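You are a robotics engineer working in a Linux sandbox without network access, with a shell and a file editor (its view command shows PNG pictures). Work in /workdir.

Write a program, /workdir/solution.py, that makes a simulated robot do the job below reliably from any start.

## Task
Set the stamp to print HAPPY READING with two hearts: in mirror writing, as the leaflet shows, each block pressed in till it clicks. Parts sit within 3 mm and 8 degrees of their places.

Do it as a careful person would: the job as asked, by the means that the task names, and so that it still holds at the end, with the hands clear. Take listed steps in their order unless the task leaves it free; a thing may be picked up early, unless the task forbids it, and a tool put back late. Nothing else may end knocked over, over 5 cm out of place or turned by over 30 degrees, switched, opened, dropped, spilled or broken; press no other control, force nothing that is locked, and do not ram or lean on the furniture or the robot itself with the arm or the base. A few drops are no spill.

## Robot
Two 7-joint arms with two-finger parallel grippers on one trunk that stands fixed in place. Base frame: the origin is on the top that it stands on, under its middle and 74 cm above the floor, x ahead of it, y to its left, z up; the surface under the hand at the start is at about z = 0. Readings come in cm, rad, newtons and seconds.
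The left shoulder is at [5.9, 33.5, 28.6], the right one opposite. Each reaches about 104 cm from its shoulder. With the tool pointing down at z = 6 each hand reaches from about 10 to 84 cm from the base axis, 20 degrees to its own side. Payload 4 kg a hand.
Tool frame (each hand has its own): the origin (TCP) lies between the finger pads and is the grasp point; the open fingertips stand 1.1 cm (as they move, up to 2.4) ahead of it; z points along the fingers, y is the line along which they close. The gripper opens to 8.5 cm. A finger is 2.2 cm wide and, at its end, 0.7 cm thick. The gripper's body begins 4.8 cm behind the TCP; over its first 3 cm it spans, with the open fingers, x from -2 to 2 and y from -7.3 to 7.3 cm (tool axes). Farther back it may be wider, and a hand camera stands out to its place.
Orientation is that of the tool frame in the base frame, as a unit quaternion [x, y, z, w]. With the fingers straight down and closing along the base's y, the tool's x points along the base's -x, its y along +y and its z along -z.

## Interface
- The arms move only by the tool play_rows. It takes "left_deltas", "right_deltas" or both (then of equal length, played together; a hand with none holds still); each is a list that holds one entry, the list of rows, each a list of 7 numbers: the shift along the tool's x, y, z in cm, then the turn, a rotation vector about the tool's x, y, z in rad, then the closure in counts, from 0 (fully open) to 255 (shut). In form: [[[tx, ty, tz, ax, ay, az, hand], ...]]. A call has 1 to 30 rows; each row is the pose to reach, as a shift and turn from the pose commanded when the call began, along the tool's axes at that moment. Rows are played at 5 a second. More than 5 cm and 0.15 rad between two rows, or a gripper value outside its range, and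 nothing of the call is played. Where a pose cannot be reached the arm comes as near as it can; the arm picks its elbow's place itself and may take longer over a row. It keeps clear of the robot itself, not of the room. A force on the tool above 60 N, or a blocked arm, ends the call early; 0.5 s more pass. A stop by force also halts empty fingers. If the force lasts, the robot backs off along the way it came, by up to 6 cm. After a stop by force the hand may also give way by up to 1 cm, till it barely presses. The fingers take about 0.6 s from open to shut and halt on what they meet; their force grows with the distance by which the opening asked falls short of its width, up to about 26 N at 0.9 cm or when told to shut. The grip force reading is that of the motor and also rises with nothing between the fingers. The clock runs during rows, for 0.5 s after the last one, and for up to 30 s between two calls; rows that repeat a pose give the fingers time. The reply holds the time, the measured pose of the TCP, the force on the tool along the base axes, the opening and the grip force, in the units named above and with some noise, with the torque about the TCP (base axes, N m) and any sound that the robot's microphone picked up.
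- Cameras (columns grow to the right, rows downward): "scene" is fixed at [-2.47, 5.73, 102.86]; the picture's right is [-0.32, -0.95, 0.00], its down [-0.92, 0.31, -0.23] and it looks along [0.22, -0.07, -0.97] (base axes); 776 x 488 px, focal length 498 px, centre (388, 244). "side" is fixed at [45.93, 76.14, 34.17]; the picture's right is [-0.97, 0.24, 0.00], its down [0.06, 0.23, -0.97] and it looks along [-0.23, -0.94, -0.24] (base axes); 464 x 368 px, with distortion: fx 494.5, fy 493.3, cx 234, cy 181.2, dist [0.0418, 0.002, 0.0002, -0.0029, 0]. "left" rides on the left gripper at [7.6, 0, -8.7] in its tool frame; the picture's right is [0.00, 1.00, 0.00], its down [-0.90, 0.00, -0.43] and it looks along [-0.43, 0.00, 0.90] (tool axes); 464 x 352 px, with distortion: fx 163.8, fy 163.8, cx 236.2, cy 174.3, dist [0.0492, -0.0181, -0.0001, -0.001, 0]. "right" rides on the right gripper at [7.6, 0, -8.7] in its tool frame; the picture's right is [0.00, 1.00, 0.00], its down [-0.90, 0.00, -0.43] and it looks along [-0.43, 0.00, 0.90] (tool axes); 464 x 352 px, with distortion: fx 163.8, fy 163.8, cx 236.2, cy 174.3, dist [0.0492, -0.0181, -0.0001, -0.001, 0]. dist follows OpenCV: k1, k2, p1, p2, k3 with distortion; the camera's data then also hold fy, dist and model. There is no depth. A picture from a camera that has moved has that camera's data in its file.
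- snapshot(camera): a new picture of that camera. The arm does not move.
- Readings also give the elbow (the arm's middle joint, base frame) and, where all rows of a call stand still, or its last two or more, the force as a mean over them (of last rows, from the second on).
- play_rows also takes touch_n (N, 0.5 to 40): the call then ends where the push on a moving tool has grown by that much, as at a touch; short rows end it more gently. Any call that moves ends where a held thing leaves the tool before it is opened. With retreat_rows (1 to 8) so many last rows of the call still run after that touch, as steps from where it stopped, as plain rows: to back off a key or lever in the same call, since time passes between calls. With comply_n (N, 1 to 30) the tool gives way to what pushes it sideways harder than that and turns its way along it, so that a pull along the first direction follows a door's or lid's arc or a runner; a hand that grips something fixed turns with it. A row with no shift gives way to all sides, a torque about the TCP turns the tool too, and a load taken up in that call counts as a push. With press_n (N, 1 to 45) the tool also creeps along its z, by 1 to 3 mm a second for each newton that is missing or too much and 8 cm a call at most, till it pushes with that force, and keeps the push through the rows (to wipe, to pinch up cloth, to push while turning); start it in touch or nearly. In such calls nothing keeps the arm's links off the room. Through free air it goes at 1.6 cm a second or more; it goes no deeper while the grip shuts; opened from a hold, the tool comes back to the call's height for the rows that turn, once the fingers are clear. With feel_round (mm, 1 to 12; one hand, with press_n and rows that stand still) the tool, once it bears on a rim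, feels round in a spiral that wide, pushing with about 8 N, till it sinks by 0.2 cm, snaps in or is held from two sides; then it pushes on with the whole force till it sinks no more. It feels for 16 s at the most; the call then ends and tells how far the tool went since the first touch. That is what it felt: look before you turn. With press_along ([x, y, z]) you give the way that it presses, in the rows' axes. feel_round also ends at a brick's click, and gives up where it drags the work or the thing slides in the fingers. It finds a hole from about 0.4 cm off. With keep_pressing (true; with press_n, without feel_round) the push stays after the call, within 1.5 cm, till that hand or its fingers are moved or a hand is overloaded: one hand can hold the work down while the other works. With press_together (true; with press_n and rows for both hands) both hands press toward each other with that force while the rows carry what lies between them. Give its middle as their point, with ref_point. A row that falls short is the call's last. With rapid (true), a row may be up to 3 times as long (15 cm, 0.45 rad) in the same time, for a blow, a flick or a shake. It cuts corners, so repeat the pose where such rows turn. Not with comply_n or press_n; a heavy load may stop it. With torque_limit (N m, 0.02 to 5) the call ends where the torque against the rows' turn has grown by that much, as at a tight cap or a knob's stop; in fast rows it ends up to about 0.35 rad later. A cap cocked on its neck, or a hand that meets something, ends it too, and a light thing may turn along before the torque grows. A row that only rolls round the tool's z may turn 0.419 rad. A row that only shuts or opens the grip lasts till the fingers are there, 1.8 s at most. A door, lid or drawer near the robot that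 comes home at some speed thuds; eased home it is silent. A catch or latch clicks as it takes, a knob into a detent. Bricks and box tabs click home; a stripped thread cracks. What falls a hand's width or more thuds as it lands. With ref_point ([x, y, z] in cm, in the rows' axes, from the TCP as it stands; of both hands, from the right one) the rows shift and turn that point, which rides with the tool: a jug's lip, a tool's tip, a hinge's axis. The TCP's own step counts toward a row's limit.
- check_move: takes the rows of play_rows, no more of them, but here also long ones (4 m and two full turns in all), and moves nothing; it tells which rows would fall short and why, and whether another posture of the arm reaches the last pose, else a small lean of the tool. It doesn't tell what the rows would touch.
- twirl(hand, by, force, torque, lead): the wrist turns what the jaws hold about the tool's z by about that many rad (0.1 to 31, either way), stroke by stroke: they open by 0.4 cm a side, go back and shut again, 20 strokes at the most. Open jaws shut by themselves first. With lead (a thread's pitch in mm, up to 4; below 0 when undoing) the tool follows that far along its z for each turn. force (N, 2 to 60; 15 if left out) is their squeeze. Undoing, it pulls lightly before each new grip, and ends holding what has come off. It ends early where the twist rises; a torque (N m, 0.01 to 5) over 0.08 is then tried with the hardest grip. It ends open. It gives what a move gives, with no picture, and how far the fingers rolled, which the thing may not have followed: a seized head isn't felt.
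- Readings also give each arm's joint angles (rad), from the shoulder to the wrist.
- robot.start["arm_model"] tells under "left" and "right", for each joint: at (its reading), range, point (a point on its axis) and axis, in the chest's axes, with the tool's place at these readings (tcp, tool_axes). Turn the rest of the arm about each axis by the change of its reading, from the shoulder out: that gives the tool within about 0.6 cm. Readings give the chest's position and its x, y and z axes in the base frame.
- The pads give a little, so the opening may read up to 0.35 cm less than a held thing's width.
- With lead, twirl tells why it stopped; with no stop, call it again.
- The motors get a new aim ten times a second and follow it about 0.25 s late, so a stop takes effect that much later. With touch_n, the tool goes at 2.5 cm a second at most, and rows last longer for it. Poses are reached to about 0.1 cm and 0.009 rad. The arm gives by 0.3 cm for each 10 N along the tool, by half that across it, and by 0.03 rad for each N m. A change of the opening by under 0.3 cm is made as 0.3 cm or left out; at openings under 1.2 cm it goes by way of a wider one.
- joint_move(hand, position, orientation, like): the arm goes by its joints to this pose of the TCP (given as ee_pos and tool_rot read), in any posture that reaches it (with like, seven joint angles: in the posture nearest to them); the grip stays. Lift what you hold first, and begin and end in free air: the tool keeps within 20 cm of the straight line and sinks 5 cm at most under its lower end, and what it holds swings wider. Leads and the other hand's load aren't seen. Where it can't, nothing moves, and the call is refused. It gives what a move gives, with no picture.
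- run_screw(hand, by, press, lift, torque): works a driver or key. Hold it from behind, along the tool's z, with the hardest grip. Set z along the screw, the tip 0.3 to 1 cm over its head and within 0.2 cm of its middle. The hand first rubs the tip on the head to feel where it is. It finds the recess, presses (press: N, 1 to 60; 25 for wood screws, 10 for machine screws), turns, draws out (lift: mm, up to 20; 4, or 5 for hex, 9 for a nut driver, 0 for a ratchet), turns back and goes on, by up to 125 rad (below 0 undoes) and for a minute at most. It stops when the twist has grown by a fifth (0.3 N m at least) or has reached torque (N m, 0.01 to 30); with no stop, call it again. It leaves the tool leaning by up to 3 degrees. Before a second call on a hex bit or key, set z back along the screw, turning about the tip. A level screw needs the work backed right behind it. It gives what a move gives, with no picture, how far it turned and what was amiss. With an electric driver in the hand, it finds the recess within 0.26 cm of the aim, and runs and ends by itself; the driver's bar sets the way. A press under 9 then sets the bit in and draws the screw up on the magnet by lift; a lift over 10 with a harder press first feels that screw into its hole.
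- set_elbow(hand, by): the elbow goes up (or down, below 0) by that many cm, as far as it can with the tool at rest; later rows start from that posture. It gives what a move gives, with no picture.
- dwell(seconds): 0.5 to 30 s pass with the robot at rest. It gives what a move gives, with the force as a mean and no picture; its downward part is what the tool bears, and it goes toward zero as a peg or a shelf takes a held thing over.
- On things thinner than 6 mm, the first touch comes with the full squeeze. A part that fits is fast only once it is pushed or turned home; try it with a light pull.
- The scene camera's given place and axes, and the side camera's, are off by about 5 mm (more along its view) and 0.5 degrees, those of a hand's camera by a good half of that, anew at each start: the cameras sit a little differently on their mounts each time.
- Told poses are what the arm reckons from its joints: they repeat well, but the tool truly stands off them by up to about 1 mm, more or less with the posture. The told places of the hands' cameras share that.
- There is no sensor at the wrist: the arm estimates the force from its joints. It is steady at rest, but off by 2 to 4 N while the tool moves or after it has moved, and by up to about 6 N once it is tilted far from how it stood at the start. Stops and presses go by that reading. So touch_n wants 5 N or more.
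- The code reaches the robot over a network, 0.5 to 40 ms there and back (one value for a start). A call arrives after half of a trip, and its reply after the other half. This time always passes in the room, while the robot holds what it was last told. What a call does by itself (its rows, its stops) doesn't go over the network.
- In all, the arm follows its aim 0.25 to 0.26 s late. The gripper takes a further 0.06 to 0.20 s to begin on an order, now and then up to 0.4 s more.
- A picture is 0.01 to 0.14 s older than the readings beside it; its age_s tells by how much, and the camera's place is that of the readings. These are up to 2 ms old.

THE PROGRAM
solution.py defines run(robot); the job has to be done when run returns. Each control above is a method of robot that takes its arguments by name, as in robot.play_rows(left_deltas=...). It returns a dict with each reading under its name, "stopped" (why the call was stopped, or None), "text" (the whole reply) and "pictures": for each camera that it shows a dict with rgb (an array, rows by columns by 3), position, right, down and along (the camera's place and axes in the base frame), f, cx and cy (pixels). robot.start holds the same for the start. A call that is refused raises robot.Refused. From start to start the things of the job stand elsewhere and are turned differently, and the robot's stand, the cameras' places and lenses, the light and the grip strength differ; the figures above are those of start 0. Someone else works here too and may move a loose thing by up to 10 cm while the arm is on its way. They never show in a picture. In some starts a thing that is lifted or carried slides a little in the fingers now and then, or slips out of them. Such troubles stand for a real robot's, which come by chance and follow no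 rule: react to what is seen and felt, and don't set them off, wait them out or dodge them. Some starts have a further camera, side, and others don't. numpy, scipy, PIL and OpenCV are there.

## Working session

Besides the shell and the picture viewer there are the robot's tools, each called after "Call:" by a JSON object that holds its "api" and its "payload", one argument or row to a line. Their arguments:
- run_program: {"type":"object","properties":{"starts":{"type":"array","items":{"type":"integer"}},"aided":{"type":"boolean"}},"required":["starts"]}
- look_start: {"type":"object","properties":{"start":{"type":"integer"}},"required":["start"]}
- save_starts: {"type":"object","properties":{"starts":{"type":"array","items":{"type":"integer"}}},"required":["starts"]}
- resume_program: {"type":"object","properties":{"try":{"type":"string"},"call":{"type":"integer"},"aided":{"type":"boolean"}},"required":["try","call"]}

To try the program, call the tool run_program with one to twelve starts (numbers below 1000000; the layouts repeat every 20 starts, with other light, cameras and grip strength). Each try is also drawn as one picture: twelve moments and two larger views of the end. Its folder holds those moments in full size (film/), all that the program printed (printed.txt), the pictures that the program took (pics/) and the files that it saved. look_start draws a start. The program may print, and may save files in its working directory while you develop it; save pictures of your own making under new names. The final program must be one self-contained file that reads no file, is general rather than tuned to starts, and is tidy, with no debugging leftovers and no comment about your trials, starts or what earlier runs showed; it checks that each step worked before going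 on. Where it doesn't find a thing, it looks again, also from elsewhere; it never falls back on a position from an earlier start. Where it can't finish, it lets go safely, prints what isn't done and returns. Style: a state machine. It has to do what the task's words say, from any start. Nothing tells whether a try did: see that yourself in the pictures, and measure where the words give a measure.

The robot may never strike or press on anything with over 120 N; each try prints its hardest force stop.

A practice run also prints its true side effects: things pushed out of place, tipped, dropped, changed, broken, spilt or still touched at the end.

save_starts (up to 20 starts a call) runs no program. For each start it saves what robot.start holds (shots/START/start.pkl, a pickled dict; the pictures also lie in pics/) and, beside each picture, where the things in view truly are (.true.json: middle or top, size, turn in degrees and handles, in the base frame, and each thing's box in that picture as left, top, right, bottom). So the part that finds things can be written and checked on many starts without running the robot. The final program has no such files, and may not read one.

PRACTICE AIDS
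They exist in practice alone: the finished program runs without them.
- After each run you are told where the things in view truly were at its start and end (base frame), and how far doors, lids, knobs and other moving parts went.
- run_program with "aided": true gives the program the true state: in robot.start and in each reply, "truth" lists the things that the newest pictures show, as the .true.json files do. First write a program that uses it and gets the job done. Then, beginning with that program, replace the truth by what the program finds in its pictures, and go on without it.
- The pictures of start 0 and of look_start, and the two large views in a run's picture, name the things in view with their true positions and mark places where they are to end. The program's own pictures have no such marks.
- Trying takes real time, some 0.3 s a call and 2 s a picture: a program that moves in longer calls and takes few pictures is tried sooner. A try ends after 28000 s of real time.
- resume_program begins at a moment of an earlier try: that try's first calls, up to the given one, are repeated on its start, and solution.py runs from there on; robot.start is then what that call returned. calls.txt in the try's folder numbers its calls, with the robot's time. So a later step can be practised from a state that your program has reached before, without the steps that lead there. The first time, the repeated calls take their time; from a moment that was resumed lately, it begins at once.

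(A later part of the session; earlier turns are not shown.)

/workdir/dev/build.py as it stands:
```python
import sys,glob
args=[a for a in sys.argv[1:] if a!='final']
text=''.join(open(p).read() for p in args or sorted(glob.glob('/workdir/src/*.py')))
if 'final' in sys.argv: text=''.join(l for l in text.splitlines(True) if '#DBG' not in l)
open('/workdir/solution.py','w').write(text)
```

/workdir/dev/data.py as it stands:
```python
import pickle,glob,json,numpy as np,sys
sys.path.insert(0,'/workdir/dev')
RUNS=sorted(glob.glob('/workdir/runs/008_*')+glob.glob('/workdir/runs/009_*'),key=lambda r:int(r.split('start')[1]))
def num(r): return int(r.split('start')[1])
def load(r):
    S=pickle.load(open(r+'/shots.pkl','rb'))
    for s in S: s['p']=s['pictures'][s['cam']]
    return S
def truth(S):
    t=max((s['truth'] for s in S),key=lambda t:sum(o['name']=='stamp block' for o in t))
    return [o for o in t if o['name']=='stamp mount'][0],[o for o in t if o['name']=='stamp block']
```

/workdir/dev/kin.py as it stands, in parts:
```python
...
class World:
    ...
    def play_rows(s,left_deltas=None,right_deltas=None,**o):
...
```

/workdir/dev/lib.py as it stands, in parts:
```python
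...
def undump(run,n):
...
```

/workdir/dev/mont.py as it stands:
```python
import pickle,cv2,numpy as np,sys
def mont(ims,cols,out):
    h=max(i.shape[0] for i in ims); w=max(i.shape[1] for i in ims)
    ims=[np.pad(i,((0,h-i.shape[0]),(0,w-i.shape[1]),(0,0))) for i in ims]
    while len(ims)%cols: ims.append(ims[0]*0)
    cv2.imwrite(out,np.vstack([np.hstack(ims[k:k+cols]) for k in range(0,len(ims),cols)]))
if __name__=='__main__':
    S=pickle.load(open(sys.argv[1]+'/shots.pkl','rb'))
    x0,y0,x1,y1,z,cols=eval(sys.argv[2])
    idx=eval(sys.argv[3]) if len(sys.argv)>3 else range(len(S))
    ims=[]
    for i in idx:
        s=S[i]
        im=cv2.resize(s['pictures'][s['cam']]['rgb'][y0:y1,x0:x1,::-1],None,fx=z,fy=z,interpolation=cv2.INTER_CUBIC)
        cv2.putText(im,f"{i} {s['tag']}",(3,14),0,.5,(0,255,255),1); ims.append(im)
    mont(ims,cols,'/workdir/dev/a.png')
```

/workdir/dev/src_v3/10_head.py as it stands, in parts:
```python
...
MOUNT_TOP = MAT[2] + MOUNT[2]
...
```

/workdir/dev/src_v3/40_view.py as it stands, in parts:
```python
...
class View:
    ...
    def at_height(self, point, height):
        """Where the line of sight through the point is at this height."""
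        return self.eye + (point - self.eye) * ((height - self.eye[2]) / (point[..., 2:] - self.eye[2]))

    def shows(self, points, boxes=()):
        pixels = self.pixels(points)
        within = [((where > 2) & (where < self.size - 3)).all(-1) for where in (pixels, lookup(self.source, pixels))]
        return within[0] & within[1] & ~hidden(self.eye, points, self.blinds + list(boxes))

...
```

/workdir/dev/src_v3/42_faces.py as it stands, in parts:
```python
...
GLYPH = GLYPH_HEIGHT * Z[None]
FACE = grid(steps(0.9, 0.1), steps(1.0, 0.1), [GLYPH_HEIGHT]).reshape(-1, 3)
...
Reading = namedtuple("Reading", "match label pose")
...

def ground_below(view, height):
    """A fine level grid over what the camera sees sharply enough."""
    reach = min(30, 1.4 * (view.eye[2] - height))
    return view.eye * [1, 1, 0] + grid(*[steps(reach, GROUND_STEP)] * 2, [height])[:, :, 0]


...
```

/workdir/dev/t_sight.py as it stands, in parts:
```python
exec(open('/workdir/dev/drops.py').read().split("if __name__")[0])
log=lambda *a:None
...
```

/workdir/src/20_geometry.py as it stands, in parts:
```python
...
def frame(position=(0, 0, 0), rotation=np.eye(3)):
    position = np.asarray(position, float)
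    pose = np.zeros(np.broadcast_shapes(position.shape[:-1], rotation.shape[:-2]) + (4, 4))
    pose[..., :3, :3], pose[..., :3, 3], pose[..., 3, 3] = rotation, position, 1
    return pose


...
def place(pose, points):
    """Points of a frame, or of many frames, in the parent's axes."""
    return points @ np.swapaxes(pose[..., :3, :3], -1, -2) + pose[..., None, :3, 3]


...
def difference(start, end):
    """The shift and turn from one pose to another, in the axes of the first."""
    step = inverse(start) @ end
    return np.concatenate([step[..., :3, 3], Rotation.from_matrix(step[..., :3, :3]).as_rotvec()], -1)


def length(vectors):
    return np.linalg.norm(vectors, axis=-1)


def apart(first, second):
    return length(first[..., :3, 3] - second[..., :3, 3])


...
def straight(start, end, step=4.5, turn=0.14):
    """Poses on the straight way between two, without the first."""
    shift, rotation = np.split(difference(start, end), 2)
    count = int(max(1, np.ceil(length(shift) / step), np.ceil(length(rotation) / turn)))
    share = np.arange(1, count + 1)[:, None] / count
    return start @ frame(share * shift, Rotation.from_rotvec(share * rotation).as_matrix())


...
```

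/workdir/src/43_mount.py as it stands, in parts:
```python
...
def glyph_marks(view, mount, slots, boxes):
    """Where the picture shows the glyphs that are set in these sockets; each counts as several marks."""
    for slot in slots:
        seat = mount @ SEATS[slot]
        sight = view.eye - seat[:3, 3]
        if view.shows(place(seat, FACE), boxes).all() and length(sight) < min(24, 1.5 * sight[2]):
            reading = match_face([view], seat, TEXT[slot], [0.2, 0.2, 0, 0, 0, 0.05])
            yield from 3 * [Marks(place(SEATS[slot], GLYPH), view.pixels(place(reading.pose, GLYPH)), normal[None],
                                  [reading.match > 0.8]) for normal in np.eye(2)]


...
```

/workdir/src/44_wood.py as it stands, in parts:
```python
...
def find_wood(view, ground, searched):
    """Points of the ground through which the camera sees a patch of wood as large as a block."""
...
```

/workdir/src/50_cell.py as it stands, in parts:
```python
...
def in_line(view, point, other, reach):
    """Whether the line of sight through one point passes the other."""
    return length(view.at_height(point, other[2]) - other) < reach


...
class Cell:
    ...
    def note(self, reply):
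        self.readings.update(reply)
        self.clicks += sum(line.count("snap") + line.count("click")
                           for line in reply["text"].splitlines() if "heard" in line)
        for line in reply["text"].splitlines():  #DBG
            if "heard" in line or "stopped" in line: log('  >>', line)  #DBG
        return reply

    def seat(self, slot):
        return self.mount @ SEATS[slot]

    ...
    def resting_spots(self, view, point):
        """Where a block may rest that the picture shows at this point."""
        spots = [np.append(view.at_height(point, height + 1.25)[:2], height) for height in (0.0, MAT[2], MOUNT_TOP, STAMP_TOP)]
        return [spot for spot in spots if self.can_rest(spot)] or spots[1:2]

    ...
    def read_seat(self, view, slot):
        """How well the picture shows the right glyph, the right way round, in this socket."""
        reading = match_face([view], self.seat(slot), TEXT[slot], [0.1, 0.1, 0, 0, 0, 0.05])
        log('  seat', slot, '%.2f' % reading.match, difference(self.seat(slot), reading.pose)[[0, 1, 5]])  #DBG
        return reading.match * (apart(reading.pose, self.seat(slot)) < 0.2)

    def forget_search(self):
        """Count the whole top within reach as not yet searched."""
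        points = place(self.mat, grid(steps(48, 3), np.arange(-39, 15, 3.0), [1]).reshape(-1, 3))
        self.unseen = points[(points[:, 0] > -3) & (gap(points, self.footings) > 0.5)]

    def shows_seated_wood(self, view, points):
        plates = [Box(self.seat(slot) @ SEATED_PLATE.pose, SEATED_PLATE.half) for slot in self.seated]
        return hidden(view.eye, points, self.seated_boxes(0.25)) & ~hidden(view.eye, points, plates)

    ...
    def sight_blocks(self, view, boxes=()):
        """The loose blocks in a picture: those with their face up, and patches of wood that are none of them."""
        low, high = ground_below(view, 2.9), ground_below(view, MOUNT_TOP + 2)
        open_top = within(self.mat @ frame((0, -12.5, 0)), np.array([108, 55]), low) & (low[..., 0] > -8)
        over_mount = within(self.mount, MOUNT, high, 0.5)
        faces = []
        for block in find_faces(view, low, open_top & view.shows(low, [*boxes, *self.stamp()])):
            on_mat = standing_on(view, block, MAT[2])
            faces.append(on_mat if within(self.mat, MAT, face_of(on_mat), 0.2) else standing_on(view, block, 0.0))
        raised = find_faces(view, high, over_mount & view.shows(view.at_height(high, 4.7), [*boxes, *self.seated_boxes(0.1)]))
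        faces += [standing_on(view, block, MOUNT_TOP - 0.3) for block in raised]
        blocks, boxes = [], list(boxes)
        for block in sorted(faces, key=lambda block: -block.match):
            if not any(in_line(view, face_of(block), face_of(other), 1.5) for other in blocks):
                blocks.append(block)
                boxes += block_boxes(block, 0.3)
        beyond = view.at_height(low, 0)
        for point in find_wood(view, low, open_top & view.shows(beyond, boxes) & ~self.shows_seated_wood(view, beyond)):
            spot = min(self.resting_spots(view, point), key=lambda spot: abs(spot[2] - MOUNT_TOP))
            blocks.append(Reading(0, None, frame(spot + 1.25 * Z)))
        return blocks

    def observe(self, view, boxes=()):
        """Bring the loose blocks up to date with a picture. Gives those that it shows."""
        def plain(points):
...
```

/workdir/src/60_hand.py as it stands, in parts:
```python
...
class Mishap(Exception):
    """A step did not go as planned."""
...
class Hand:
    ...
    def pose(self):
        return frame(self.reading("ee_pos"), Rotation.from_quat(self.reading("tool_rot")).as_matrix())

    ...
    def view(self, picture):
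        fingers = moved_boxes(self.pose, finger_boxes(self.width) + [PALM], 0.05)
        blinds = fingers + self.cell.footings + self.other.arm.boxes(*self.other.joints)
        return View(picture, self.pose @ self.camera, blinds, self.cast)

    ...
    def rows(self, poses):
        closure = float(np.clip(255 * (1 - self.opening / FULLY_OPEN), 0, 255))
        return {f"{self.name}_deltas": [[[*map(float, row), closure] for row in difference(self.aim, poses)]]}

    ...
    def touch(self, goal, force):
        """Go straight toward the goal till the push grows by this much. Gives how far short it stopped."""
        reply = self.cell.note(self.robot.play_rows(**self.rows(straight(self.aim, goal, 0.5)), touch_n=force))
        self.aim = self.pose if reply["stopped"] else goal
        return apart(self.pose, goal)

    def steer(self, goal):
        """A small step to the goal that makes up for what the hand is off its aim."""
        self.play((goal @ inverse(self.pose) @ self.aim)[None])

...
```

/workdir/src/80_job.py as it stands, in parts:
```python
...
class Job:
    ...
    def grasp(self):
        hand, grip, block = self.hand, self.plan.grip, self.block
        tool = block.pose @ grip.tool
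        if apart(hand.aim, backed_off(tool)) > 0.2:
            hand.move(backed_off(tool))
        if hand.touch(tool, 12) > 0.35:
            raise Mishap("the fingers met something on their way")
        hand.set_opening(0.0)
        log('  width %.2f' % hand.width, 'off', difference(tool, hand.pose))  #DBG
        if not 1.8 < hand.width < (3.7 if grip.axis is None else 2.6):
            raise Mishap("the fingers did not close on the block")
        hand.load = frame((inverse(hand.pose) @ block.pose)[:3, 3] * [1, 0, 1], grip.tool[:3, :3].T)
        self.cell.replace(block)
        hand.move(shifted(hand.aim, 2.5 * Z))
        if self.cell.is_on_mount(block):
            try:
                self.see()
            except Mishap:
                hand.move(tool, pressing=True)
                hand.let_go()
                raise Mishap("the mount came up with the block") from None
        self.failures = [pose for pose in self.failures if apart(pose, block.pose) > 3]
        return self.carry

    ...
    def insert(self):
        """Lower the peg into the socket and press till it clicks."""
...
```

```bash
cd /workdir && python3 - <<'E'
import sys; sys.path.insert(0,'/workdir/dev'); from sub import sub
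sub('60','''        reply = self.cell.note(self.robot.play_rows(**self.rows(straight(self.aim, goal, 0.5)), touch_n=force))
        self.aim = self.pose if reply["stopped"] else goal
        return apart(self.pose, goal)
''','''        way = (goal - self.aim)[:3, 3]
        reply = self.cell.note(self.robot.play_rows(**self.rows(straight(self.aim, goal, 0.5)), touch_n=force))
        self.aim = self.pose if reply["stopped"] else goal
        return (goal - self.pose)[:3, 3] @ way / (length(way) + 1e-6)
''')
sub('80','''            raise Mishap("the fingers met something on their way")
''','''            raise Mishap("the fingers met something on their way")
        if apart(hand.pose, tool) > 0.2:
            hand.steer(tool)
''')
sub('50','''        beyond = view.at_height(low, 0)
        for point in find_wood(view, low, open_top & view.shows(beyond, boxes) & ~self.shows_seated_wood(view, beyond)):
            spot = min(self.resting_spots(view, point), key=lambda spot: abs(spot[2] - MOUNT_TOP))
            blocks.append(Reading(0, None, frame(spot + 1.25 * Z)))
        return blocks
''','''        beyond = view.at_height(low, 0)
        for point in find_wood(view, low, open_top & view.shows(beyond, boxes) & ~self.shows_seated_wood(view, beyond)):
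            behind = [slot for slot in self.seated if in_line(view, point, place(self.seat(slot), GLYPH)[0], 1.7)]
            if not behind or any(self.is_covered(view, slot, boxes) for slot in behind):
                spot = min(self.resting_spots(view, point), key=lambda spot: abs(spot[2] - MOUNT_TOP))
                blocks.append(Reading(0, None, frame(spot + 1.25 * Z)))
        return blocks
''')
sub('50','''    def forget_search(self):
''','''    def is_covered(self, view, slot, boxes):
        """Whether the picture should show a seated block's glyph plainly, but does not."""
        return shows_face(view, self.seat(slot), boxes) and self.read_seat(view, slot) < 0.7

    def forget_search(self):
''')
sub('43','''        sight = view.eye - seat[:3, 3]
        if view.shows(place(seat, FACE), boxes).all() and length(sight) < min(24, 1.5 * sight[2]):
''','''        if shows_face(view, seat, boxes):
''')
sub('42','''def ground_below(''','''def shows_face(view, pose, boxes):
    """Whether the face of an upright block would show whole, and from near and high enough to be read."""
    sight = view.eye - pose[:3, 3]
    return view.shows(place(pose, FACE), boxes).all() and length(sight) < min(24, 1.5 * sight[2])


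def ground_below(''')
E
cat dev/t_sight.py; cat dev/drops.py
```

```text
exec(open('/workdir/dev/drops.py').read().split("if __name__")[0])
log=lambda *a:None
from multiprocessing import Pool
def one(a):
    run,n=a; m=meta(run,n)
    if m['mount'] is None or not m['truth'] or 'cast' not in m or n<7: return
    mt=[t for t in m['truth'] if 'mount' in t['name']]
    if mt and (abs(mt[0]['centre'][2]-2.1)>0.15 or length(np.array(mt[0]['centre'][:2])-m['mount'][:2,3])>0.6): return
    if run=='016_start16' and n>66: return
    j,s=from_shot(run,n); c=j.cell; v=s['v']; v.blinds+=c.footings+j.hand.other.arm.boxes(*j.hand.other.joints)
    held=[] if s['load'] is None else moved_boxes(s['pose']@s['load'],BLOCK_BOXES,0.3)
    if c.shows_mount(v,held): c.track_mount(v,held)
    seen=c.sight_blocks(v,held)
    T=[t for t in s['truth'] if t['name']=='stamp block' and not any(length(c.seat(k)[:3,3]-t['centre'])<0.5 for k in c.seated) and not (held and length(held[0].pose[:3,3]-t['centre'])<2)]
    out=[]
    for b in seen:
        if not any(in_line(v,b.pose[:3,3],np.array(t['centre']),2.0) for t in T): out.append(('FP',run,n,b.label,b.pose[:3,3],length(v.eye-b.pose[:3,3])))
    for t in T:
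        p=np.array(t['centre']); sg=v.eye-p
        if v.shows(p+CUBE,[*held,*c.stamp(-0.3)]).all() and length(sg)<30 and sg[2]>0.72*length(sg):
            hit=[b for b in seen if in_line(v,b.pose[:3,3],p,1.5)]
            out.append(('ok' if hit else 'MISS',run,n,t.get('tilt'),p,length(sg),hit and length(hit[0].pose[:3,3]-p)))
    return out,c.mount_is_lost
if __name__=='__main__':
    runs=sorted(os.path.basename(r) for r in glob.glob('/workdir/runs/'+sys.argv[1]))
    with Pool(2) as p: R=[r for r in p.map(one,[(run,n) for run in runs for n in shots_of(run) if n<210 or n>6000],8) if r]
    print(len(R),'lost',sum(r[1] for r in R)); R=[x for r in R for x in r[0]]; pickle.dump(R,open('/tmp/sight.pkl','wb'))
    print(Counter((r[0],r[3] if r[0]!='FP' else '',bool(r[4][2]>3)) for r in R))
    bad=[r for r in R if r[0]!="ok" and (len(sys.argv)<3 or r[1]!="016_start11")]; ims=[]
    print(Counter((r[0],r[1]) for r in bad))
    for r in bad[::max(1,len(bad)//32)][:32]:
        try: im=zoom(shot(r[1],r[2])['v'],r[4],28,4)
        except Exception: continue
        im=(255*(im/255.)**.75).astype(np.uint8); cv2.circle(im,(114,114),4,(0,255,0),1); cv2.putText(im,f'{r[0]} {r[1][2]}_{r[1][9:]}:{r[2]}',(5,20),0,0.6,(0,255,255),2); ims.append(im)
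    if ims: mont(ims,8,'dev/a.png')
exec(open('/workdir/dev/lib.py').read())
import re,os
def shots_of(run): return sorted(int(re.findall(r'/s(\d+)\.pkl',f)[0]) for f in glob.glob(f'/workdir/runs/{run}/s[0-9]*.pkl'))
def meta(run,n): return pickle.load(open(f'/workdir/runs/{run}/s{n:03d}.pkl','rb'))
def strays(s):
    m=next((t for t in s['truth'] or () if 'mount' in t['name']),None)
    if m is None or abs(m['centre'][2]-2.1)>0.15: return []
    M=level(*m['centre'][:2],MOUNT_TOP,np.radians(m['yaw'])); res=[]
    for t in s['truth']:
        if t['name']=='stamp block':
            p=place(inverse(M),np.array([t['centre']]))[0]
            held=s['load'] is not None and length((s['pose']@s['load'])[:3,3]-t['centre'])<2
            if abs(p[0])<11.3 and abs(p[1])<7.3 and not held and not (abs(t['centre'][2]-3.9)<0.06 and t.get('tilt',0)<2): res.append((tuple(t['centre']),t['yaw'],t.get('tilt'),tuple(p.round(1).tolist())))
    return res
def collect(runs):
    C={}
    for run in runs:
        for n in shots_of(run):
            s=meta(run,n); eye=(s['pose']@s['camera'])[:3,3]
            for c,yaw,tilt,p in strays(s):
                key=next((k for k in C if k[0]==run and length(np.subtract(k[1],c))<0.35 and abs(wrapped(k[2]-yaw,360))<5),(run,c,yaw,tilt,p))
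                C.setdefault(key,[]).append((n,length(eye-c)))
    return C
if __name__=='__main__':
    ims=[]
    for k,v in collect(sys.argv[1:]).items():
        best=None
        for n,d in sorted(v,key=lambda x:abs(x[1]-15))[:8]:
            s=shot(k[0],n)
            if s['load'] is None and s['v'].shows(np.array([k[1]])+CUBE).all(): best=n; break
        print(k,len(v),best,'%.0f'%d)
        if best is not None:
            im=zoom(s['v'],k[1],40,4); im=(255*(im/255.)**.75).astype(np.uint8); cv2.putText(im,f'{k[0][9:]}:{best} t{k[3]} z{k[1][2]}',(5,20),0,0.7,(0,255,255),2); ims.append(im)
    mont(ims,6,'dev/a.png')
```

```bash
cd /workdir && python3 dev/build.py && time timeout 550 python3 dev/t_sight.py '01[67]_*'
```

```text
1160 lost 0
Counter({('ok', 0, False): 978, ('ok', 90, False): 194, ('ok', 90, True): 49, ('ok', 180, False): 32, ('ok', 180, True): 29, ('MISS', 90, False): 18, ('FP', '', False): 12, ('ok', 0, True): 12, ('FP', '', True): 7, ('ok', 32, True): 7, ('MISS', 0, False): 3, ('MISS', 90, True): 2})
Counter({('MISS', '016_start11'): 18, ('FP', '016_start11'): 9, ('FP', '017_start8'): 6, ('FP', '016_start15'): 3, ('MISS', '017_start8'): 2, ('MISS', '016_start13'): 1, ('MISS', '016_start16'): 1, ('FP', '017_start7'): 1, ('MISS', '017_start9'): 1})
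real	2m3.789s
user	3m33.474s
sys	0m1.822s
```

View /workdir/dev/a.png

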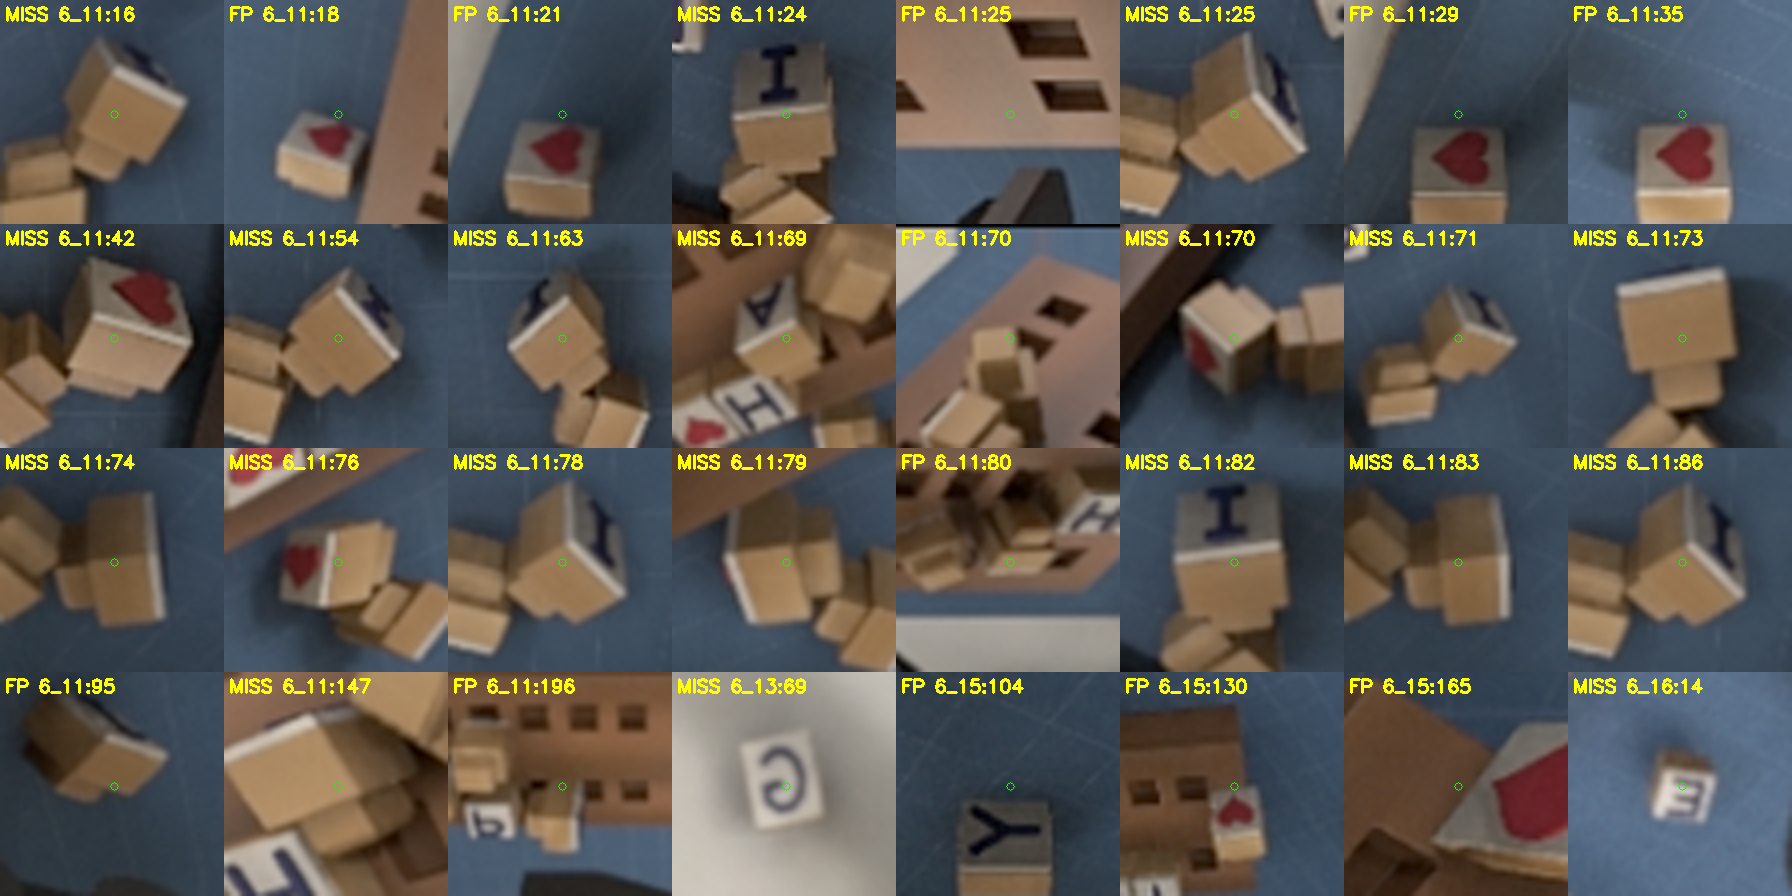

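Call:
{"api": "run_program", "payload": {
  "starts": [10,12,14,17,18,19],
  "aided": true
}}

```text
start 10: the program ran to its end; ended at 529 s after 427 calls; force stops 0; side effects: none; picture: runs/018_start10/film.png
truly, at the start (base frame, cm): stamp mount middle [36.0, -5.0, 2.1], turned -75.0 degrees; stamp block middle [41.1, 18.7, 2.1], turned 136.0 degrees; stamp block middle [27.5, -17.9, 2.1], turned -105.0 degrees; stamp block middle [25.4, 25.7, 2.1], turned -80.0 degrees; stamp block middle [31.3, 11.1, 2.1], turned 115.0 degrees; stamp block middle [13.2, -12.0, 1.3], turned 81.0 degrees; stamp block middle [41.6, 24.0, 2.1], turned -28.0 degrees; stamp block middle [14.1, 11.9, 1.3], turned -15.0 degrees; stamp block middle [16.2, -0.3, 1.3], turned -71.0 degrees; stamp block middle [20.2, 11.1, 2.1], turned -28.0 degrees; stamp block middle [11.4, 38.6, 1.1], turned 169.0 degrees; stamp block middle [37.0, 22.4, 2.1], turned -101.0 degrees; stamp block middle [34.0, 17.8, 2.1], turned 64.0 degrees; stamp block middle [28.8, -28.3, 2.1], turned -110.0 degrees; stamp block middle [14.3, 4.8, 1.3], turned -1.0 degrees; greeting stamp leaflet middle [61.5, 6.4, 13.3], turned -89.0 degrees
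truly, at the end (base frame, cm): stamp mount middle [36.1, -5.0, 2.1], turned -75.0 degrees; stamp block middle [40.3, -10.8, 3.9], turned -74.0 degrees; stamp block middle [39.7, -8.7, 3.9], turned -75.0 degrees; stamp block middle [39.1, -6.5, 3.9], turned -75.0 degrees; stamp block middle [38.5, -4.3, 3.9], turned -75.0 degrees; stamp block middle [37.9, -2.1, 3.9], turned -74.0 degrees; stamp block middle [37.3, 0.0, 3.9], turned -74.0 degrees; stamp block middle [36.7, 2.2, 3.9], turned -75.0 degrees; stamp block middle [35.4, -12.1, 3.9], turned -74.0 degrees; stamp block middle [34.8, -10.0, 3.9], turned -74.0 degrees; stamp block middle [34.2, -7.8, 3.9], turned -74.0 degrees; stamp block middle [33.7, -5.6, 3.9], turned -74.0 degrees; stamp block middle [33.1, -3.5, 3.9], turned 105.0 degrees; stamp block middle [32.5, -1.3, 3.9], turned -74.0 degrees; stamp block middle [31.9, 0.9, 3.9], turned -74.0 degrees; colour wheel leaflet middle [63.4, -32.0, 101.3], turned -90.0 degrees
The stamp is set.

start 12: the program ran to its end; ended at 661 s after 488 calls; force stops 0; side effects: none; picture: runs/018_start12/film.png
truly, at the start (base frame, cm): stamp mount middle [29.5, -5.5, 2.1], turned -90.0 degrees; stamp block middle [32.5, 7.7, 2.1], turned 173.0 degrees; stamp block middle [42.6, -22.3, 2.1], turned -105.0 degrees; stamp block middle [12.8, -9.6, 1.3], turned 97.0 degrees; stamp block middle [43.0, 5.5, 2.1], turned 134.0 degrees; stamp block middle [12.8, -39.2, 1.3], turned 22.0 degrees; stamp block middle [32.2, 16.1, 2.1], turned 49.0 degrees; stamp block middle [19.7, 22.9, 2.1], turned -15.0 degrees; stamp block middle [17.6, 17.8, 2.1], turned 159.0 degrees; stamp block middle [16.1, 1.6, 1.3], turned -141.0 degrees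; stamp block middle [20.9, -2.5, 2.1], turned -164.0 degrees; stamp block middle [36.6, 11.1, 2.1], turned 73.0 degrees; stamp block middle [40.9, -27.7, 2.1], turned 96.0 degrees; stamp block middle [27.2, -38.3, 2.1], turned -151.0 degrees; stamp block middle [18.6, -6.9, 2.1], turned 107.0 degrees; greeting stamp leaflet middle [62.4, -5.8, 13.3], turned -92.0 degrees
truly, at the end (base frame, cm): stamp mount middle [29.5, -5.3, 2.1], turned -90.0 degrees; stamp block middle [32.0, -12.0, 3.9], turned -90.0 degrees; stamp block middle [32.0, -9.8, 3.9], turned -90.0 degrees; stamp block middle [27.0, -7.5, 3.9], turned -91.0 degrees; stamp block middle [32.0, -5.3, 3.9], turned -91.0 degrees; stamp block middle [32.0, -3.0, 3.9], turned -91.0 degrees; stamp block middle [32.0, -0.8, 3.9], turned -90.0 degrees; stamp block middle [32.1, 1.5, 3.9], turned -90.0 degrees; stamp block middle [27.0, -12.0, 3.9], turned -91.0 degrees; stamp block middle [27.0, -9.8, 3.9], turned -90.0 degrees; stamp block middle [32.0, -7.5, 3.9], turned -90.0 degrees; stamp block middle [27.0, -5.3, 3.9], turned -91.0 degrees; stamp block middle [27.0, -3.0, 3.9], turned 90.0 degrees; stamp block middle [27.0, -0.8, 3.9], turned 90.0 degrees; stamp block middle [27.1, 1.5, 3.9], turned -91.0 degrees; colour wheel leaflet middle [63.4, -42.0, 101.3], turned -90.0 degrees
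approach: the left hand did not arrive: it fell short
inspect: a block is not where it was seen
The stamp is set.

start 14: the program ran to its end; ended at 679 s after 485 calls; force stops 0; side effects: none; picture: runs/018_start14/film.png
truly, at the start (base frame, cm): stamp mount middle [36.4, -11.8, 2.1], turned 1.0 degrees; stamp block middle [44.3, -21.1, 2.1], turned 65.0 degrees; stamp block middle [33.8, -27.7, 2.1], turned 17.0 degrees; stamp block middle [17.9, 19.0, 2.1], turned 38.0 degrees; stamp block middle [31.4, 13.5, 2.1], turned -77.0 degrees; stamp block middle [19.2, -15.8, 2.1], turned -150.0 degrees; stamp block middle [35.0, 1.5, 2.1], turned -132.0 degrees; stamp block middle [12.8, 29.0, 1.3], turned 20.0 degrees; stamp block middle [23.8, -5.0, 2.1], turned -148.0 degrees; stamp block middle [14.0, -2.3, 1.3], turned -122.0 degrees; stamp block middle [23.5, 29.2, 2.1], turned 72.0 degrees; stamp block middle [41.8, -1.8, 2.1], turned -164.0 degrees; stamp block middle [40.2, 8.8, 2.1], turned 167.0 degrees; stamp block middle [16.3, -8.1, 1.3], turned 166.0 degrees; stamp block middle [23.9, -38.4, 2.1], turned 151.0 degrees; greeting stamp leaflet middle [62.7, -10.8, 13.3], turned -89.0 degrees
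truly, at the end (base frame, cm): stamp mount middle [36.3, -11.9, 2.1], turned 1.0 degrees; stamp block middle [29.6, -14.5, 3.9], turned -179.0 degrees; stamp block middle [31.8, -14.5, 3.9], turned 1.0 degrees; stamp block middle [34.1, -14.4, 3.9], turned -179.0 degrees; stamp block middle [38.6, -14.3, 3.9], turned -179.0 degrees; stamp block middle [36.3, -14.4, 3.9], turned -179.0 degrees; stamp block middle [40.8, -14.3, 3.9], turned -179.0 degrees; stamp block middle [43.1, -14.2, 3.9], turned -179.0 degrees; stamp block middle [29.5, -9.5, 3.9], turned -180.0 degrees; stamp block middle [31.7, -9.5, 3.9], turned -179.0 degrees; stamp block middle [34.0, -9.4, 3.9], turned -179.0 degrees; stamp block middle [36.2, -9.4, 3.9], turned -179.0 degrees; stamp block middle [38.5, -9.3, 3.9], turned 3.0 degrees; stamp block middle [40.7, -9.3, 3.9], turned -179.0 degrees; stamp block middle [43.0, -9.2, 3.9], turned -179.0 degrees; colour wheel leaflet middle [63.4, -42.0, 101.3], turned -90.0 degrees
align: the block has slid in the fingers
carry: the right hand did not arrive: stopped in row 6 (right hand): the held thing left the tool; the commanded pose is now the measured one
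The stamp is set.

start 17: the program ran to its end; ended at 570 s after 425 calls; force stops 0; side effects: none; picture: runs/018_start17/film.png
truly, at the start (base frame, cm): stamp mount middle [38.2, -16.4, 2.1], turned -89.0 degrees; stamp block middle [29.2, -13.7, 2.1], turned 47.0 degrees; stamp block middle [30.1, -5.2, 2.1], turned 14.0 degrees; stamp block middle [26.5, 24.8, 2.1], turned -126.0 degrees; stamp block middle [38.9, 13.9, 2.1], turned 131.0 degrees; stamp block middle [3.5, -24.1, 1.3], turned 137.0 degrees; stamp block middle [27.5, 5.8, 2.1], turned 92.0 degrees; stamp block middle [25.0, -0.8, 2.1], turned 133.0 degrees; stamp block middle [15.4, 23.6, 1.3], turned -9.0 degrees; stamp block middle [19.6, -17.6, 2.1], turned 76.0 degrees; stamp block middle [12.6, 10.1, 1.3], turned -136.0 degrees; stamp block middle [43.2, -4.3, 2.1], turned 169.0 degrees; stamp block middle [37.8, -0.4, 2.1], turned 119.0 degrees; stamp block middle [22.7, -36.9, 2.1], turned 13.0 degrees; stamp block middle [16.7, -6.5, 1.3], turned 2.0 degrees; greeting stamp leaflet middle [61.6, -6.9, 13.3], turned -91.0 degrees
truly, at the end (base frame, cm): stamp mount middle [38.2, -16.4, 2.1], turned -89.0 degrees; stamp block middle [40.8, -23.1, 3.9], turned -88.0 degrees; stamp block middle [40.8, -20.8, 3.9], turned -89.0 degrees; stamp block middle [35.7, -18.7, 3.9], turned -88.0 degrees; stamp block middle [40.7, -16.3, 3.9], turned -89.0 degrees; stamp block middle [40.6, -14.1, 3.9], turned -89.0 degrees; stamp block middle [40.6, -11.8, 3.9], turned -89.0 degrees; stamp block middle [40.5, -9.6, 3.9], turned -89.0 degrees; stamp block middle [35.8, -23.2, 3.9], turned -89.0 degrees; stamp block middle [35.8, -20.9, 3.9], turned -89.0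 degrees; stamp block middle [40.7, -18.6, 3.9], turned -89.0 degrees; stamp block middle [35.7, -16.4, 3.9], turned -88.0 degrees; stamp block middle [35.6, -14.2, 3.9], turned 91.0 degrees; stamp block middle [35.6, -11.9, 3.9], turned 91.0 degrees; stamp block middle [35.5, -9.7, 3.9], turned -89.0 degrees; colour wheel leaflet middle [63.4, -42.0, 101.3], turned -90.0 degrees
The stamp is set.

start 18: the program ran to its end; ended at 775 s after 561 calls; force stops 0; side effects: none; picture: runs/018_start18/film.png
truly, at the start (base frame, cm): stamp mount middle [31.7, -18.0, 2.1], turned -88.0 degrees; stamp block middle [23.1, -16.6, 2.1], turned 20.0 degrees; stamp block middle [38.3, -34.4, 2.1], turned 161.0 degrees; stamp block middle [12.8, -16.4, 2.1], turned 57.0 degrees; stamp block middle [35.6, 6.0, 2.1], turned -29.0 degrees; stamp block middle [15.3, -31.4, 2.1], turned 0.0 degrees; stamp block middle [27.3, -1.4, 2.1], turned 34.0 degrees; stamp block middle [8.6, 8.9, 1.3], turned -167.0 degrees; stamp block middle [6.9, -5.9, 1.3], turned -114.0 degrees; stamp block middle [7.8, -19.8, 1.3], turned 8.0 degrees; stamp block middle [14.5, -9.3, 2.1], turned 151.0 degrees; stamp block middle [33.9, -35.0, 2.1], turned -46.0 degrees; stamp block middle [22.1, -31.2, 2.1], turned 67.0 degrees; stamp block middle [1.8, -14.0, 1.3], turned 35.0 degrees; stamp block middle [17.8, -25.8, 2.1], turned 10.0 degrees; greeting stamp leaflet middle [57.0, -15.8, 13.3], turned -88.0 degrees
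truly, at the end (base frame, cm): stamp mount middle [31.5, -18.0, 2.1], turned -87.0 degrees; stamp block middle [34.3, -24.6, 3.9], turned -86.0 degrees; stamp block middle [34.2, -22.4, 3.9], turned 93.0 degrees; stamp block middle [34.1, -20.1, 3.9], turned -87.0 degrees; stamp block middle [33.8, -15.6, 3.9], turned -87.0 degrees; stamp block middle [34.0, -17.9, 3.9], turned -86.0 degrees; stamp block middle [33.7, -13.4, 3.9], turned -86.0 degrees; stamp block middle [33.6, -11.1, 3.9], turned -86.0 degrees; stamp block middle [29.3, -24.9, 3.9], turned -87.0 degrees; stamp block middle [29.2, -22.6, 3.9], turned -86.0 degrees; stamp block middle [29.1, -20.4, 3.9], turned -87.0 degrees; stamp block middle [29.0, -18.1, 3.9], turned -87.0 degrees; stamp block middle [28.8, -15.9, 3.9], turned 93.0 degrees; stamp block middle [28.7, -13.7, 3.9], turned 93.0 degrees; stamp block middle [28.6, -11.4, 3.9], turned -87.0 degrees; colour wheel leaflet middle [58.4, -52.0, 101.3], turned -90.0 degrees
align: the block has slid in the fingers
align: the block has slid in the fingers
carry: the left hand did not arrive: stopped in row 8 (left hand): the held thing left the tool; the commanded pose is now the measured one
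The stamp is set.

start 19: the program ran to its end; ended at 749 s after 518 calls; force stops 0; side effects: none; picture: runs/018_start19/film.png
truly, at the start (base frame, cm): stamp mount middle [29.5, 4.5, 2.1], turned -90.0 degrees; stamp block middle [39.1, 5.9, 2.1], turned 108.0 degrees; stamp block middle [31.4, -17.4, 2.1], turned 16.0 degrees; stamp block middle [14.7, 22.8, 1.1], turned -145.0 degrees; stamp block middle [37.7, 11.1, 2.1], turned -140.0 degrees; stamp block middle [17.9, -19.0, 2.1], turned -109.0 degrees; stamp block middle [31.7, 26.2, 2.1], turned -5.0 degrees; stamp block middle [13.9, 6.4, 1.3], turned -161.0 degrees; stamp block middle [1.5, 21.2, 1.3], turned 37.0 degrees; stamp block middle [18.8, -11.8, 2.1], turned -57.0 degrees; stamp block middle [15.7, 12.9, 1.1], turned -180.0 degrees; stamp block middle [41.5, 25.1, 2.1], turned -25.0 degrees; stamp block middle [41.7, -13.2, 2.1], turned 28.0 degrees; stamp block middle [26.3, -20.9, 2.1], turned -79.0 degrees; stamp block middle [21.3, 2.7, 2.1], turned -156.0 degrees; project board middle [34.0, 4.5, 0.4], turned -90.0 degrees
truly, at the end (base frame, cm): stamp mount middle [29.8, 4.2, 2.1], turned -89.0 degrees; stamp block middle [32.4, -2.5, 3.9], turned -89.0 degrees; stamp block middle [32.4, -0.3, 3.9], turned 91.0 degrees; stamp block middle [27.3, 1.9, 3.9], turned -89.0 degrees; stamp block middle [32.3, 4.2, 3.9], turned -89.0 degrees; stamp block middle [32.2, 6.5, 3.9], turned -89.0 degrees; stamp block middle [32.2, 8.7, 3.9], turned -89.0 degrees; stamp block middle [32.2, 11.0, 3.9], turned -89.0 degrees; stamp block middle [27.4, -2.6, 3.9], turned -89.0 degrees; stamp block middle [27.4, -0.4, 3.9], turned -89.0 degrees; stamp block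 middle [32.3, 2.0, 3.9], turned -89.0 degrees; stamp block middle [27.3, 4.1, 3.9], turned -89.0 degrees; stamp block middle [27.2, 6.4, 3.9], turned 91.0 degrees; stamp block middle [27.2, 8.6, 3.9], turned -89.0 degrees; stamp block middle [27.2, 10.9, 3.9], turned -89.0 degrees
inspect: the left hand did not arrive: it fell short
examine: what looked like a block is none
approach: the right hand did not arrive: it fell short
approach: the right hand has no free way
The stamp is set.
```

```bash
cd /workdir && for k in 12 19 14 18; do echo == $k; grep -B7 -A8 MISHAP runs/018_start$k/log.txt | cut -c1-190 | head -90; done; cat > /tmp/a.py <<'E'
exec(open('/workdir/dev/lib.py').read())
for run,n in (('018_start12',1),('018_start19',1),('018_start19',3),('018_start19',4)):
    j=undump(run,n); h=j.hand
    print('\n'.join(l for l in j.cell.readings['text'].splitlines() if not l.startswith(('chest',h.other.name)))); print('goal',h.goal[:3,3],h.goal[:3,2],difference(h.goal,h.pose)); print()
E
python3 /tmp/a.py
```

```text
== 12
 402.6 choose right 8
 402.6 inspect right 9
 407.2   shot 71
 407.2   block A 0.98 [12.84 -9.6   1.25]
 407.2 decide right 9
 407.2   plan left cost 2.8 set angle 0 open 4.2
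 407.2 approach right 9
 419.0 MISHAP the left hand did not arrive: it fell short
 419.0   dump 1
 419.0 recover left 9
 419.0 choose left 9
 419.0 inspect left 9
 421.5   shot 72
 421.5 MISHAP a block is not where it was seen
 421.5   dump 2
 421.5 recover left 9
 421.5 choose left 9
 421.5 inspect left 9
 423.3   shot 73
 423.3   block None 0.00 [11.95 -1.36  1.25]
 423.3 examine left 9
 426.9   shot 74
== 19
 200.7   press z 6.27 push 10.9 1
 201.4   pressed [-0.04  0.03  0.02  0.    0.    0.  ] 1
 203.2 confirm right 3
 203.2   shot 35
 203.2   seat 3 0.97 [ 0.01  0.01 -0.01]
 203.2 choose right 3
 203.2 inspect right 4
 215.0 MISHAP the left hand did not arrive: it fell short
 215.0   dump 1
 215.0 recover left 4
 215.0 choose left 4
 215.0 inspect left 4
 216.9   shot 36
 216.9   block P 0.98 [ 17.94 -19.19   2.05]
 216.9 decide left 4
 216.9   plan left cost 2.3 set angle 0 open 4.2
--
 266.8   shot 46
 266.8   block None 0.00 [30.89 11.21  4.65]
 266.8 examine left 6
 270.7   shot 47
 274.2   shot 48
 274.2   body -0.00 last 0.00 tilt 0 [20.97  5.43  4.65] 1
 274.2   body 0.38 last 0.17 tilt 102 [14.59  6.22  1.62] 1
 274.2 MISHAP what looked like a block is none
 274.2   dump 2
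 274.2 recover left 6
 274.2 choose left 6
 274.2 inspect left 6
 287.6   shot 49
 287.6   block None 0.00 [14.81 22.86  1.25]
 287.6 examine right 6
 291.5   shot 50
 295.5   shot 51
 295.5   body 0.96 last 0.97 tilt 90 [14.67 22.81  1.05] 1
 295.5 decide right 6
 295.5   plan right cost 18.4 stage angle -45 open 3.1
 295.5 approach right 6
 304.3   hop refused [ 1.51  0.8  -0.31  1.53  0.59  1.2  -2.23] [ 1.6   0.93 -0.53  1.47  1.2   1.43 -2.42]
 305.8 MISHAP the right hand did not arrive: it fell short
 305.8   dump 3
 305.8 recover right 6
 305.8 choose right 6
 305.8 search right 6
 309.1   shot 52
 309.1   search 8 RIEND?*G
 309.1 choose right 6
 309.1 inspect right 6
--
 509.0 approach right 9
 515.0   shot 84
 515.0   body 0.88 last 0.84 tilt 90 [14.64 22.84  1.05] 1
 515.0   near 0.92 [ 0.  0.  0.  0.  0. -0.] z 1.05
 515.0 decide right 9
 515.0   plan right cost 17.4 stage angle -30 open 3.1
 515.0 approach right 9
 515.0 MISHAP the right hand has no free way
 515.0   dump 4
 515.0 recover right 9
 520.5 choose right 9
 520.5 search right 9
 526.0   shot 85
 526.0   search 5 DIG?N
 526.0 choose right 9
 526.0 inspect right 9
== 14
 301.3 grasp left 6
 305.3   width 2.27 off [-0.03 -0.02  0.01  0.   -0.    0.01]
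 306.1 carry left 6
 310.7 align left 6
 310.7   shot 55
 310.7   mount [-0.12  0.07 -0.05 -0.    0.    0.  ] False
 310.7   held 0.99 [ 1.68 -0.23  0.  ] mm width 2.27
 310.7 MISHAP the block has slid in the fingers
 310.7   dump 1
 310.7 recover left 6
 310.7 choose left 6
 310.7 carry left 6
 310.7 put_down left 6
 313.8   shot 56
 316.7   >> stopped in row 9 (left hand): the force on the tool changed by as much as was asked; the commanded pose now lies on the row's line, as far along as the tool got
 316.7   put [32.    2.5   2.05] short 0.31 push -0.2
--
 467.9 approach right 11
 470.8   shot 83
 470.8   near 0.98 [ 0.   -0.01  0.    0.    0.   -0.  ] z 2.05
 470.8 grasp right 11
 474.9   width 2.27 off [ 0.   -0.03  0.02  0.    0.    0.  ]
 475.7 carry right 11
 477.4   >> stopped in row 6 (right hand): the held thing left the tool; the commanded pose is now the measured one
 477.4 MISHAP the right hand did not arrive: stopped in row 6 (right hand): the held thing left the tool; the commanded pose is now the measured one
 477.4   dump 2
 477.4 recover right 11
 477.4 choose right 11
 477.4 search right 11
 482.4   shot 84
 482.4   search 3 GN?
 482.4 choose right 11
 482.4 search right 11
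== 18
 201.2 grasp left 3
 205.0   width 2.27 off [-0.05  0.04  0.02  0.   -0.    0.  ]
 205.7 carry left 3
 208.5 align left 3
 208.5   shot 29
 208.5   mount [-0.04  0.01 -0.   -0.    0.    0.  ] False
 208.5   held 0.96 [ 1.7   0.05 -0.  ] mm width 2.27
 208.5 MISHAP the block has slid in the fingers
 208.5   dump 1
 208.5 recover left 3
 208.5 choose left 3
 208.5 carry left 3
 208.5 put_down left 3
 211.1   shot 30
 213.9   >> stopped in row 9 (left hand): the force on the tool changed by as much as was asked; the commanded pose now lies on the row's line, as far along as the tool got
 213.9   put [35.   -1.5   2.05] short 0.25 push 0.1
--
 247.9 grasp left 4
 251.8   width 2.30 off [ 0.02  0.02 -0.02 -0.    0.   -0.  ]
 252.5 carry left 4
 255.5 align left 4
 255.5   shot 38
 255.5   mount [-0.14  0.15 -0.02  0.   -0.   -0.  ] False
 255.5   held 0.96 [1.56 0.08 0.01] mm width 2.27
 255.5 MISHAP the block has slid in the fingers
 255.5   dump 2
 255.5 recover left 4
 255.5 choose left 4
 255.5 carry left 4
 255.5 put_down left 4
 258.6   shot 39
 261.3   >> stopped in row 9 (left hand): the force on the tool changed by as much as was asked; the commanded pose now lies on the row's line, as far along as the tool got
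 261.3   put [35.    6.5   2.05] short 0.29 push -1.1
--
 308.1 approach left 5
 311.1   shot 48
 311.1   near 0.98 [-0.01 -0.02  0.    0.    0.   -0.  ] z 2.05
 311.1 grasp left 5
 315.2   width 2.27 off [ 0.02  0.01  0.06 -0.01 -0.   -0.  ]
 315.9 carry left 5
 317.9   >> stopped in row 8 (left hand): the held thing left the tool; the commanded pose is now the measured one
 317.9 MISHAP the left hand did not arrive: stopped in row 8 (left hand): the held thing left the tool; the commanded pose is now the measured one
 317.9   dump 3
 317.9 recover left 5
 317.9 choose left 5
 317.9 search left 5
 319.5   shot 49
 319.5   search 9 ?DRNEIGYA
 319.5 choose left 5
 319.5 search left 5
approach: the left hand did not arrive: it fell short
clock: 419.0
left_ee_pos: [12.52, -10.09, 8.4]
left_tool_rot: [0.746, -0.666, -0.001, 0.004]
left_ft_force: [-0.3, -1.3, 0.7]
left_mean force: [-0.35, -1.32, 0.74]
left_ft_torque: [0.41, 0.03, -0.03]
left_width: 4.2
left_finger_force: 0.1
left_joint angles: [1.206, 0.616, -0.3, 1.852, 0.257, 0.707, -0.192]
left_elbow: [15.1, 10.59, 62.99]
left joints allow a turn about the tool's z of: [4.014, -3.665]
goal [12.867 -9.851  8.099] [ 0.  0. -1.] [ 0.197  0.372 -0.301 -0.007  0.004  0.004]

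inspect: the left hand did not arrive: it fell short
clock: 215.0
left_ee_pos: [14.13, -13.22, 8.72]
left_tool_rot: [0.866, -0.499, -0.003, 0.002]
left_ft_force: [0.7, 0.7, 2.3]
left_mean force: [0.22, 0.28, 1.8]
left_ft_torque: [-0.09, 0.15, 0.09]
left_width: 8.52
left_finger_force: 0.0
left_joint angles: [1.164, 0.675, -0.346, 1.726, 0.29, 0.792, -0.599]
left_elbow: [16.88, 9.19, 61.6]
left joints allow a turn about the tool's z of: [4.363, -3.316]
goal [ 14.354 -12.913   8.35 ] [ 0.  0. -1.] [ 0.154  0.348 -0.37  -0.006 -0.003 -0.002]

approach: the right hand did not arrive: it fell short
clock: 305.8
right_ee_pos: [10.56, 20.46, 11.79]
right_tool_rot: [0.931, 0.061, 0.359, -0.008]
right_ft_force: [-1.5, -2.4, 0.0]
right_ft_torque: [0.44, -0.11, 0.28]
right_width: 3.12
right_finger_force: 0.1
right_joint angles: [1.768, 0.855, -0.18, 1.489, 0.92, 1.225, -2.29]
right_elbow: [0.29, -1.82, 56.31]
right hand out of reach, approached as far as the arm can: row 5 (row 5: the arm would meet the robot's body; short by 1.8 cm and 0.07 rad)
right joints allow a turn about the tool's z of: [0.0, -0.524]
goal [10.01  22.027  5.928] [ 0.697  0.117 -0.707] [ 4.346  1.636 -3.944 -0.053 -0.052  0.014]

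approach: the right hand has no free way
taken
goal [ 9.059 21.975  4.894] [ 0.856  0.131 -0.5  ] [-0.01  -0.002  0.031  0.    -0.001 -0.   ]
```

```bash
cd /workdir && awk '$2>=406 && $2<=420' runs/018_start12/calls.txt; echo; awk '$2>=203 && $2<=216' runs/018_start19/calls.txt; echo;  awk '$2>=592 && $2<=611' runs/017_start9/calls.txt; grep -c joint_move runs/01[578]*/calls.txt; grep -c "hop refused" runs/01[578]*/log.txt; grep -A30 "421.5 MISHAP" runs/018_start12/log.txt | head -50
```

```text
310 407.2 s play_rows
311 407.3 s snapshot
312 413.1 s play_rows
313 419.0 s play_rows

141 203.2 s play_rows
142 203.3 s snapshot
143 209.0 s play_rows
144 215.0 s play_rows

430 592.8 s play_rows
431 592.8 s snapshot
432 601.6 s play_rows
433 606.4 s play_rows
434 606.5 s snapshot
435 607.5 s check_move
436 610.1 s play_rows
runs/015_start1/calls.txt:11
runs/015_start2/calls.txt:9
runs/015_start4/calls.txt:12
runs/015_start5/calls.txt:8
runs/015_start6/calls.txt:15
runs/017_start7/calls.txt:12
runs/017_start8/calls.txt:2
runs/017_start9/calls.txt:7
runs/018_start10/calls.txt:11
runs/018_start12/calls.txt:10
runs/018_start14/calls.txt:2
runs/018_start17/calls.txt:0
runs/018_start18/calls.txt:6
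runs/018_start19/calls.txt:14
runs/015_start1/log.txt:0
runs/015_start2/log.txt:0
runs/015_start4/log.txt:0
runs/015_start5/log.txt:0
runs/015_start6/log.txt:0
runs/017_start7/log.txt:0
runs/017_start8/log.txt:0
runs/017_start9/log.txt:0
runs/018_start10/log.txt:0
runs/018_start12/log.txt:0
runs/018_start14/log.txt:0
runs/018_start17/log.txt:0
runs/018_start18/log.txt:0
runs/018_start19/log.txt:1
 421.5 MISHAP a block is not where it was seen
 421.5   dump 2
 421.5 recover left 9
 421.5 choose left 9
 421.5 inspect left 9
 423.3   shot 73
 423.3   block None 0.00 [11.95 -1.36  1.25]
 423.3 examine left 9
 426.9   shot 74
 431.7   shot 75
 431.7   body 0.96 last 0.99 tilt 90 [12.   -1.49  1.05] 1
 431.7 decide left 9
 431.7   plan right cost 27.5 stage angle -135 open 4.2
 431.7 approach left 9
 445.1   shot 76
 445.1   body 0.94 last 0.94 tilt 90 [12.01 -1.48  1.05] 1
 445.1   near 0.96 [ 0.  0. -0.  0.  0. -0.] z 1.05
 445.1 grasp right 9
 450.1   width 2.33 off [-0.02  0.04  0.01 -0.    0.    0.  ]
 450.8 carry right 9
 450.8 put_down right 9
 455.3   shot 77
 457.9   put [26.   14.5   1.85] short 0.03 push 3.9
 459.7 inspect right 9
 464.3   shot 78
 464.3   block None 0.00 [25.89 14.34  2.05]
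 464.3 examine right 9
 467.4   shot 79
 470.8   shot 80
 470.8   body 0.95 last 0.98 tilt 90 [26.   14.43  1.85] 1
 470.8 decide right 9
```

```bash
cd /workdir && cat > solution.py <<'E'
def run(robot):
    print(robot.start["left_ee_pos"], robot.start["left_joint angles"])
    for k in range(4):
        r = robot.play_rows(left_deltas=[[[0,0,0,0,0,0,129]]*2])
        print(r["clock"], r["left_ee_pos"], r["left_joint angles"], r["left_ft_force"], r["stopped"])
    for d in (-1,-1,-1,1,1,1,1):
        r = robot.play_rows(left_deltas=[[[0,0,d,0,0,0,129]]*2])
        print(r["clock"], r["left_ee_pos"], r["left_joint angles"], r["left_ft_force"], r["stopped"])
    print(r["text"])
E
```

```text
(no output)
```

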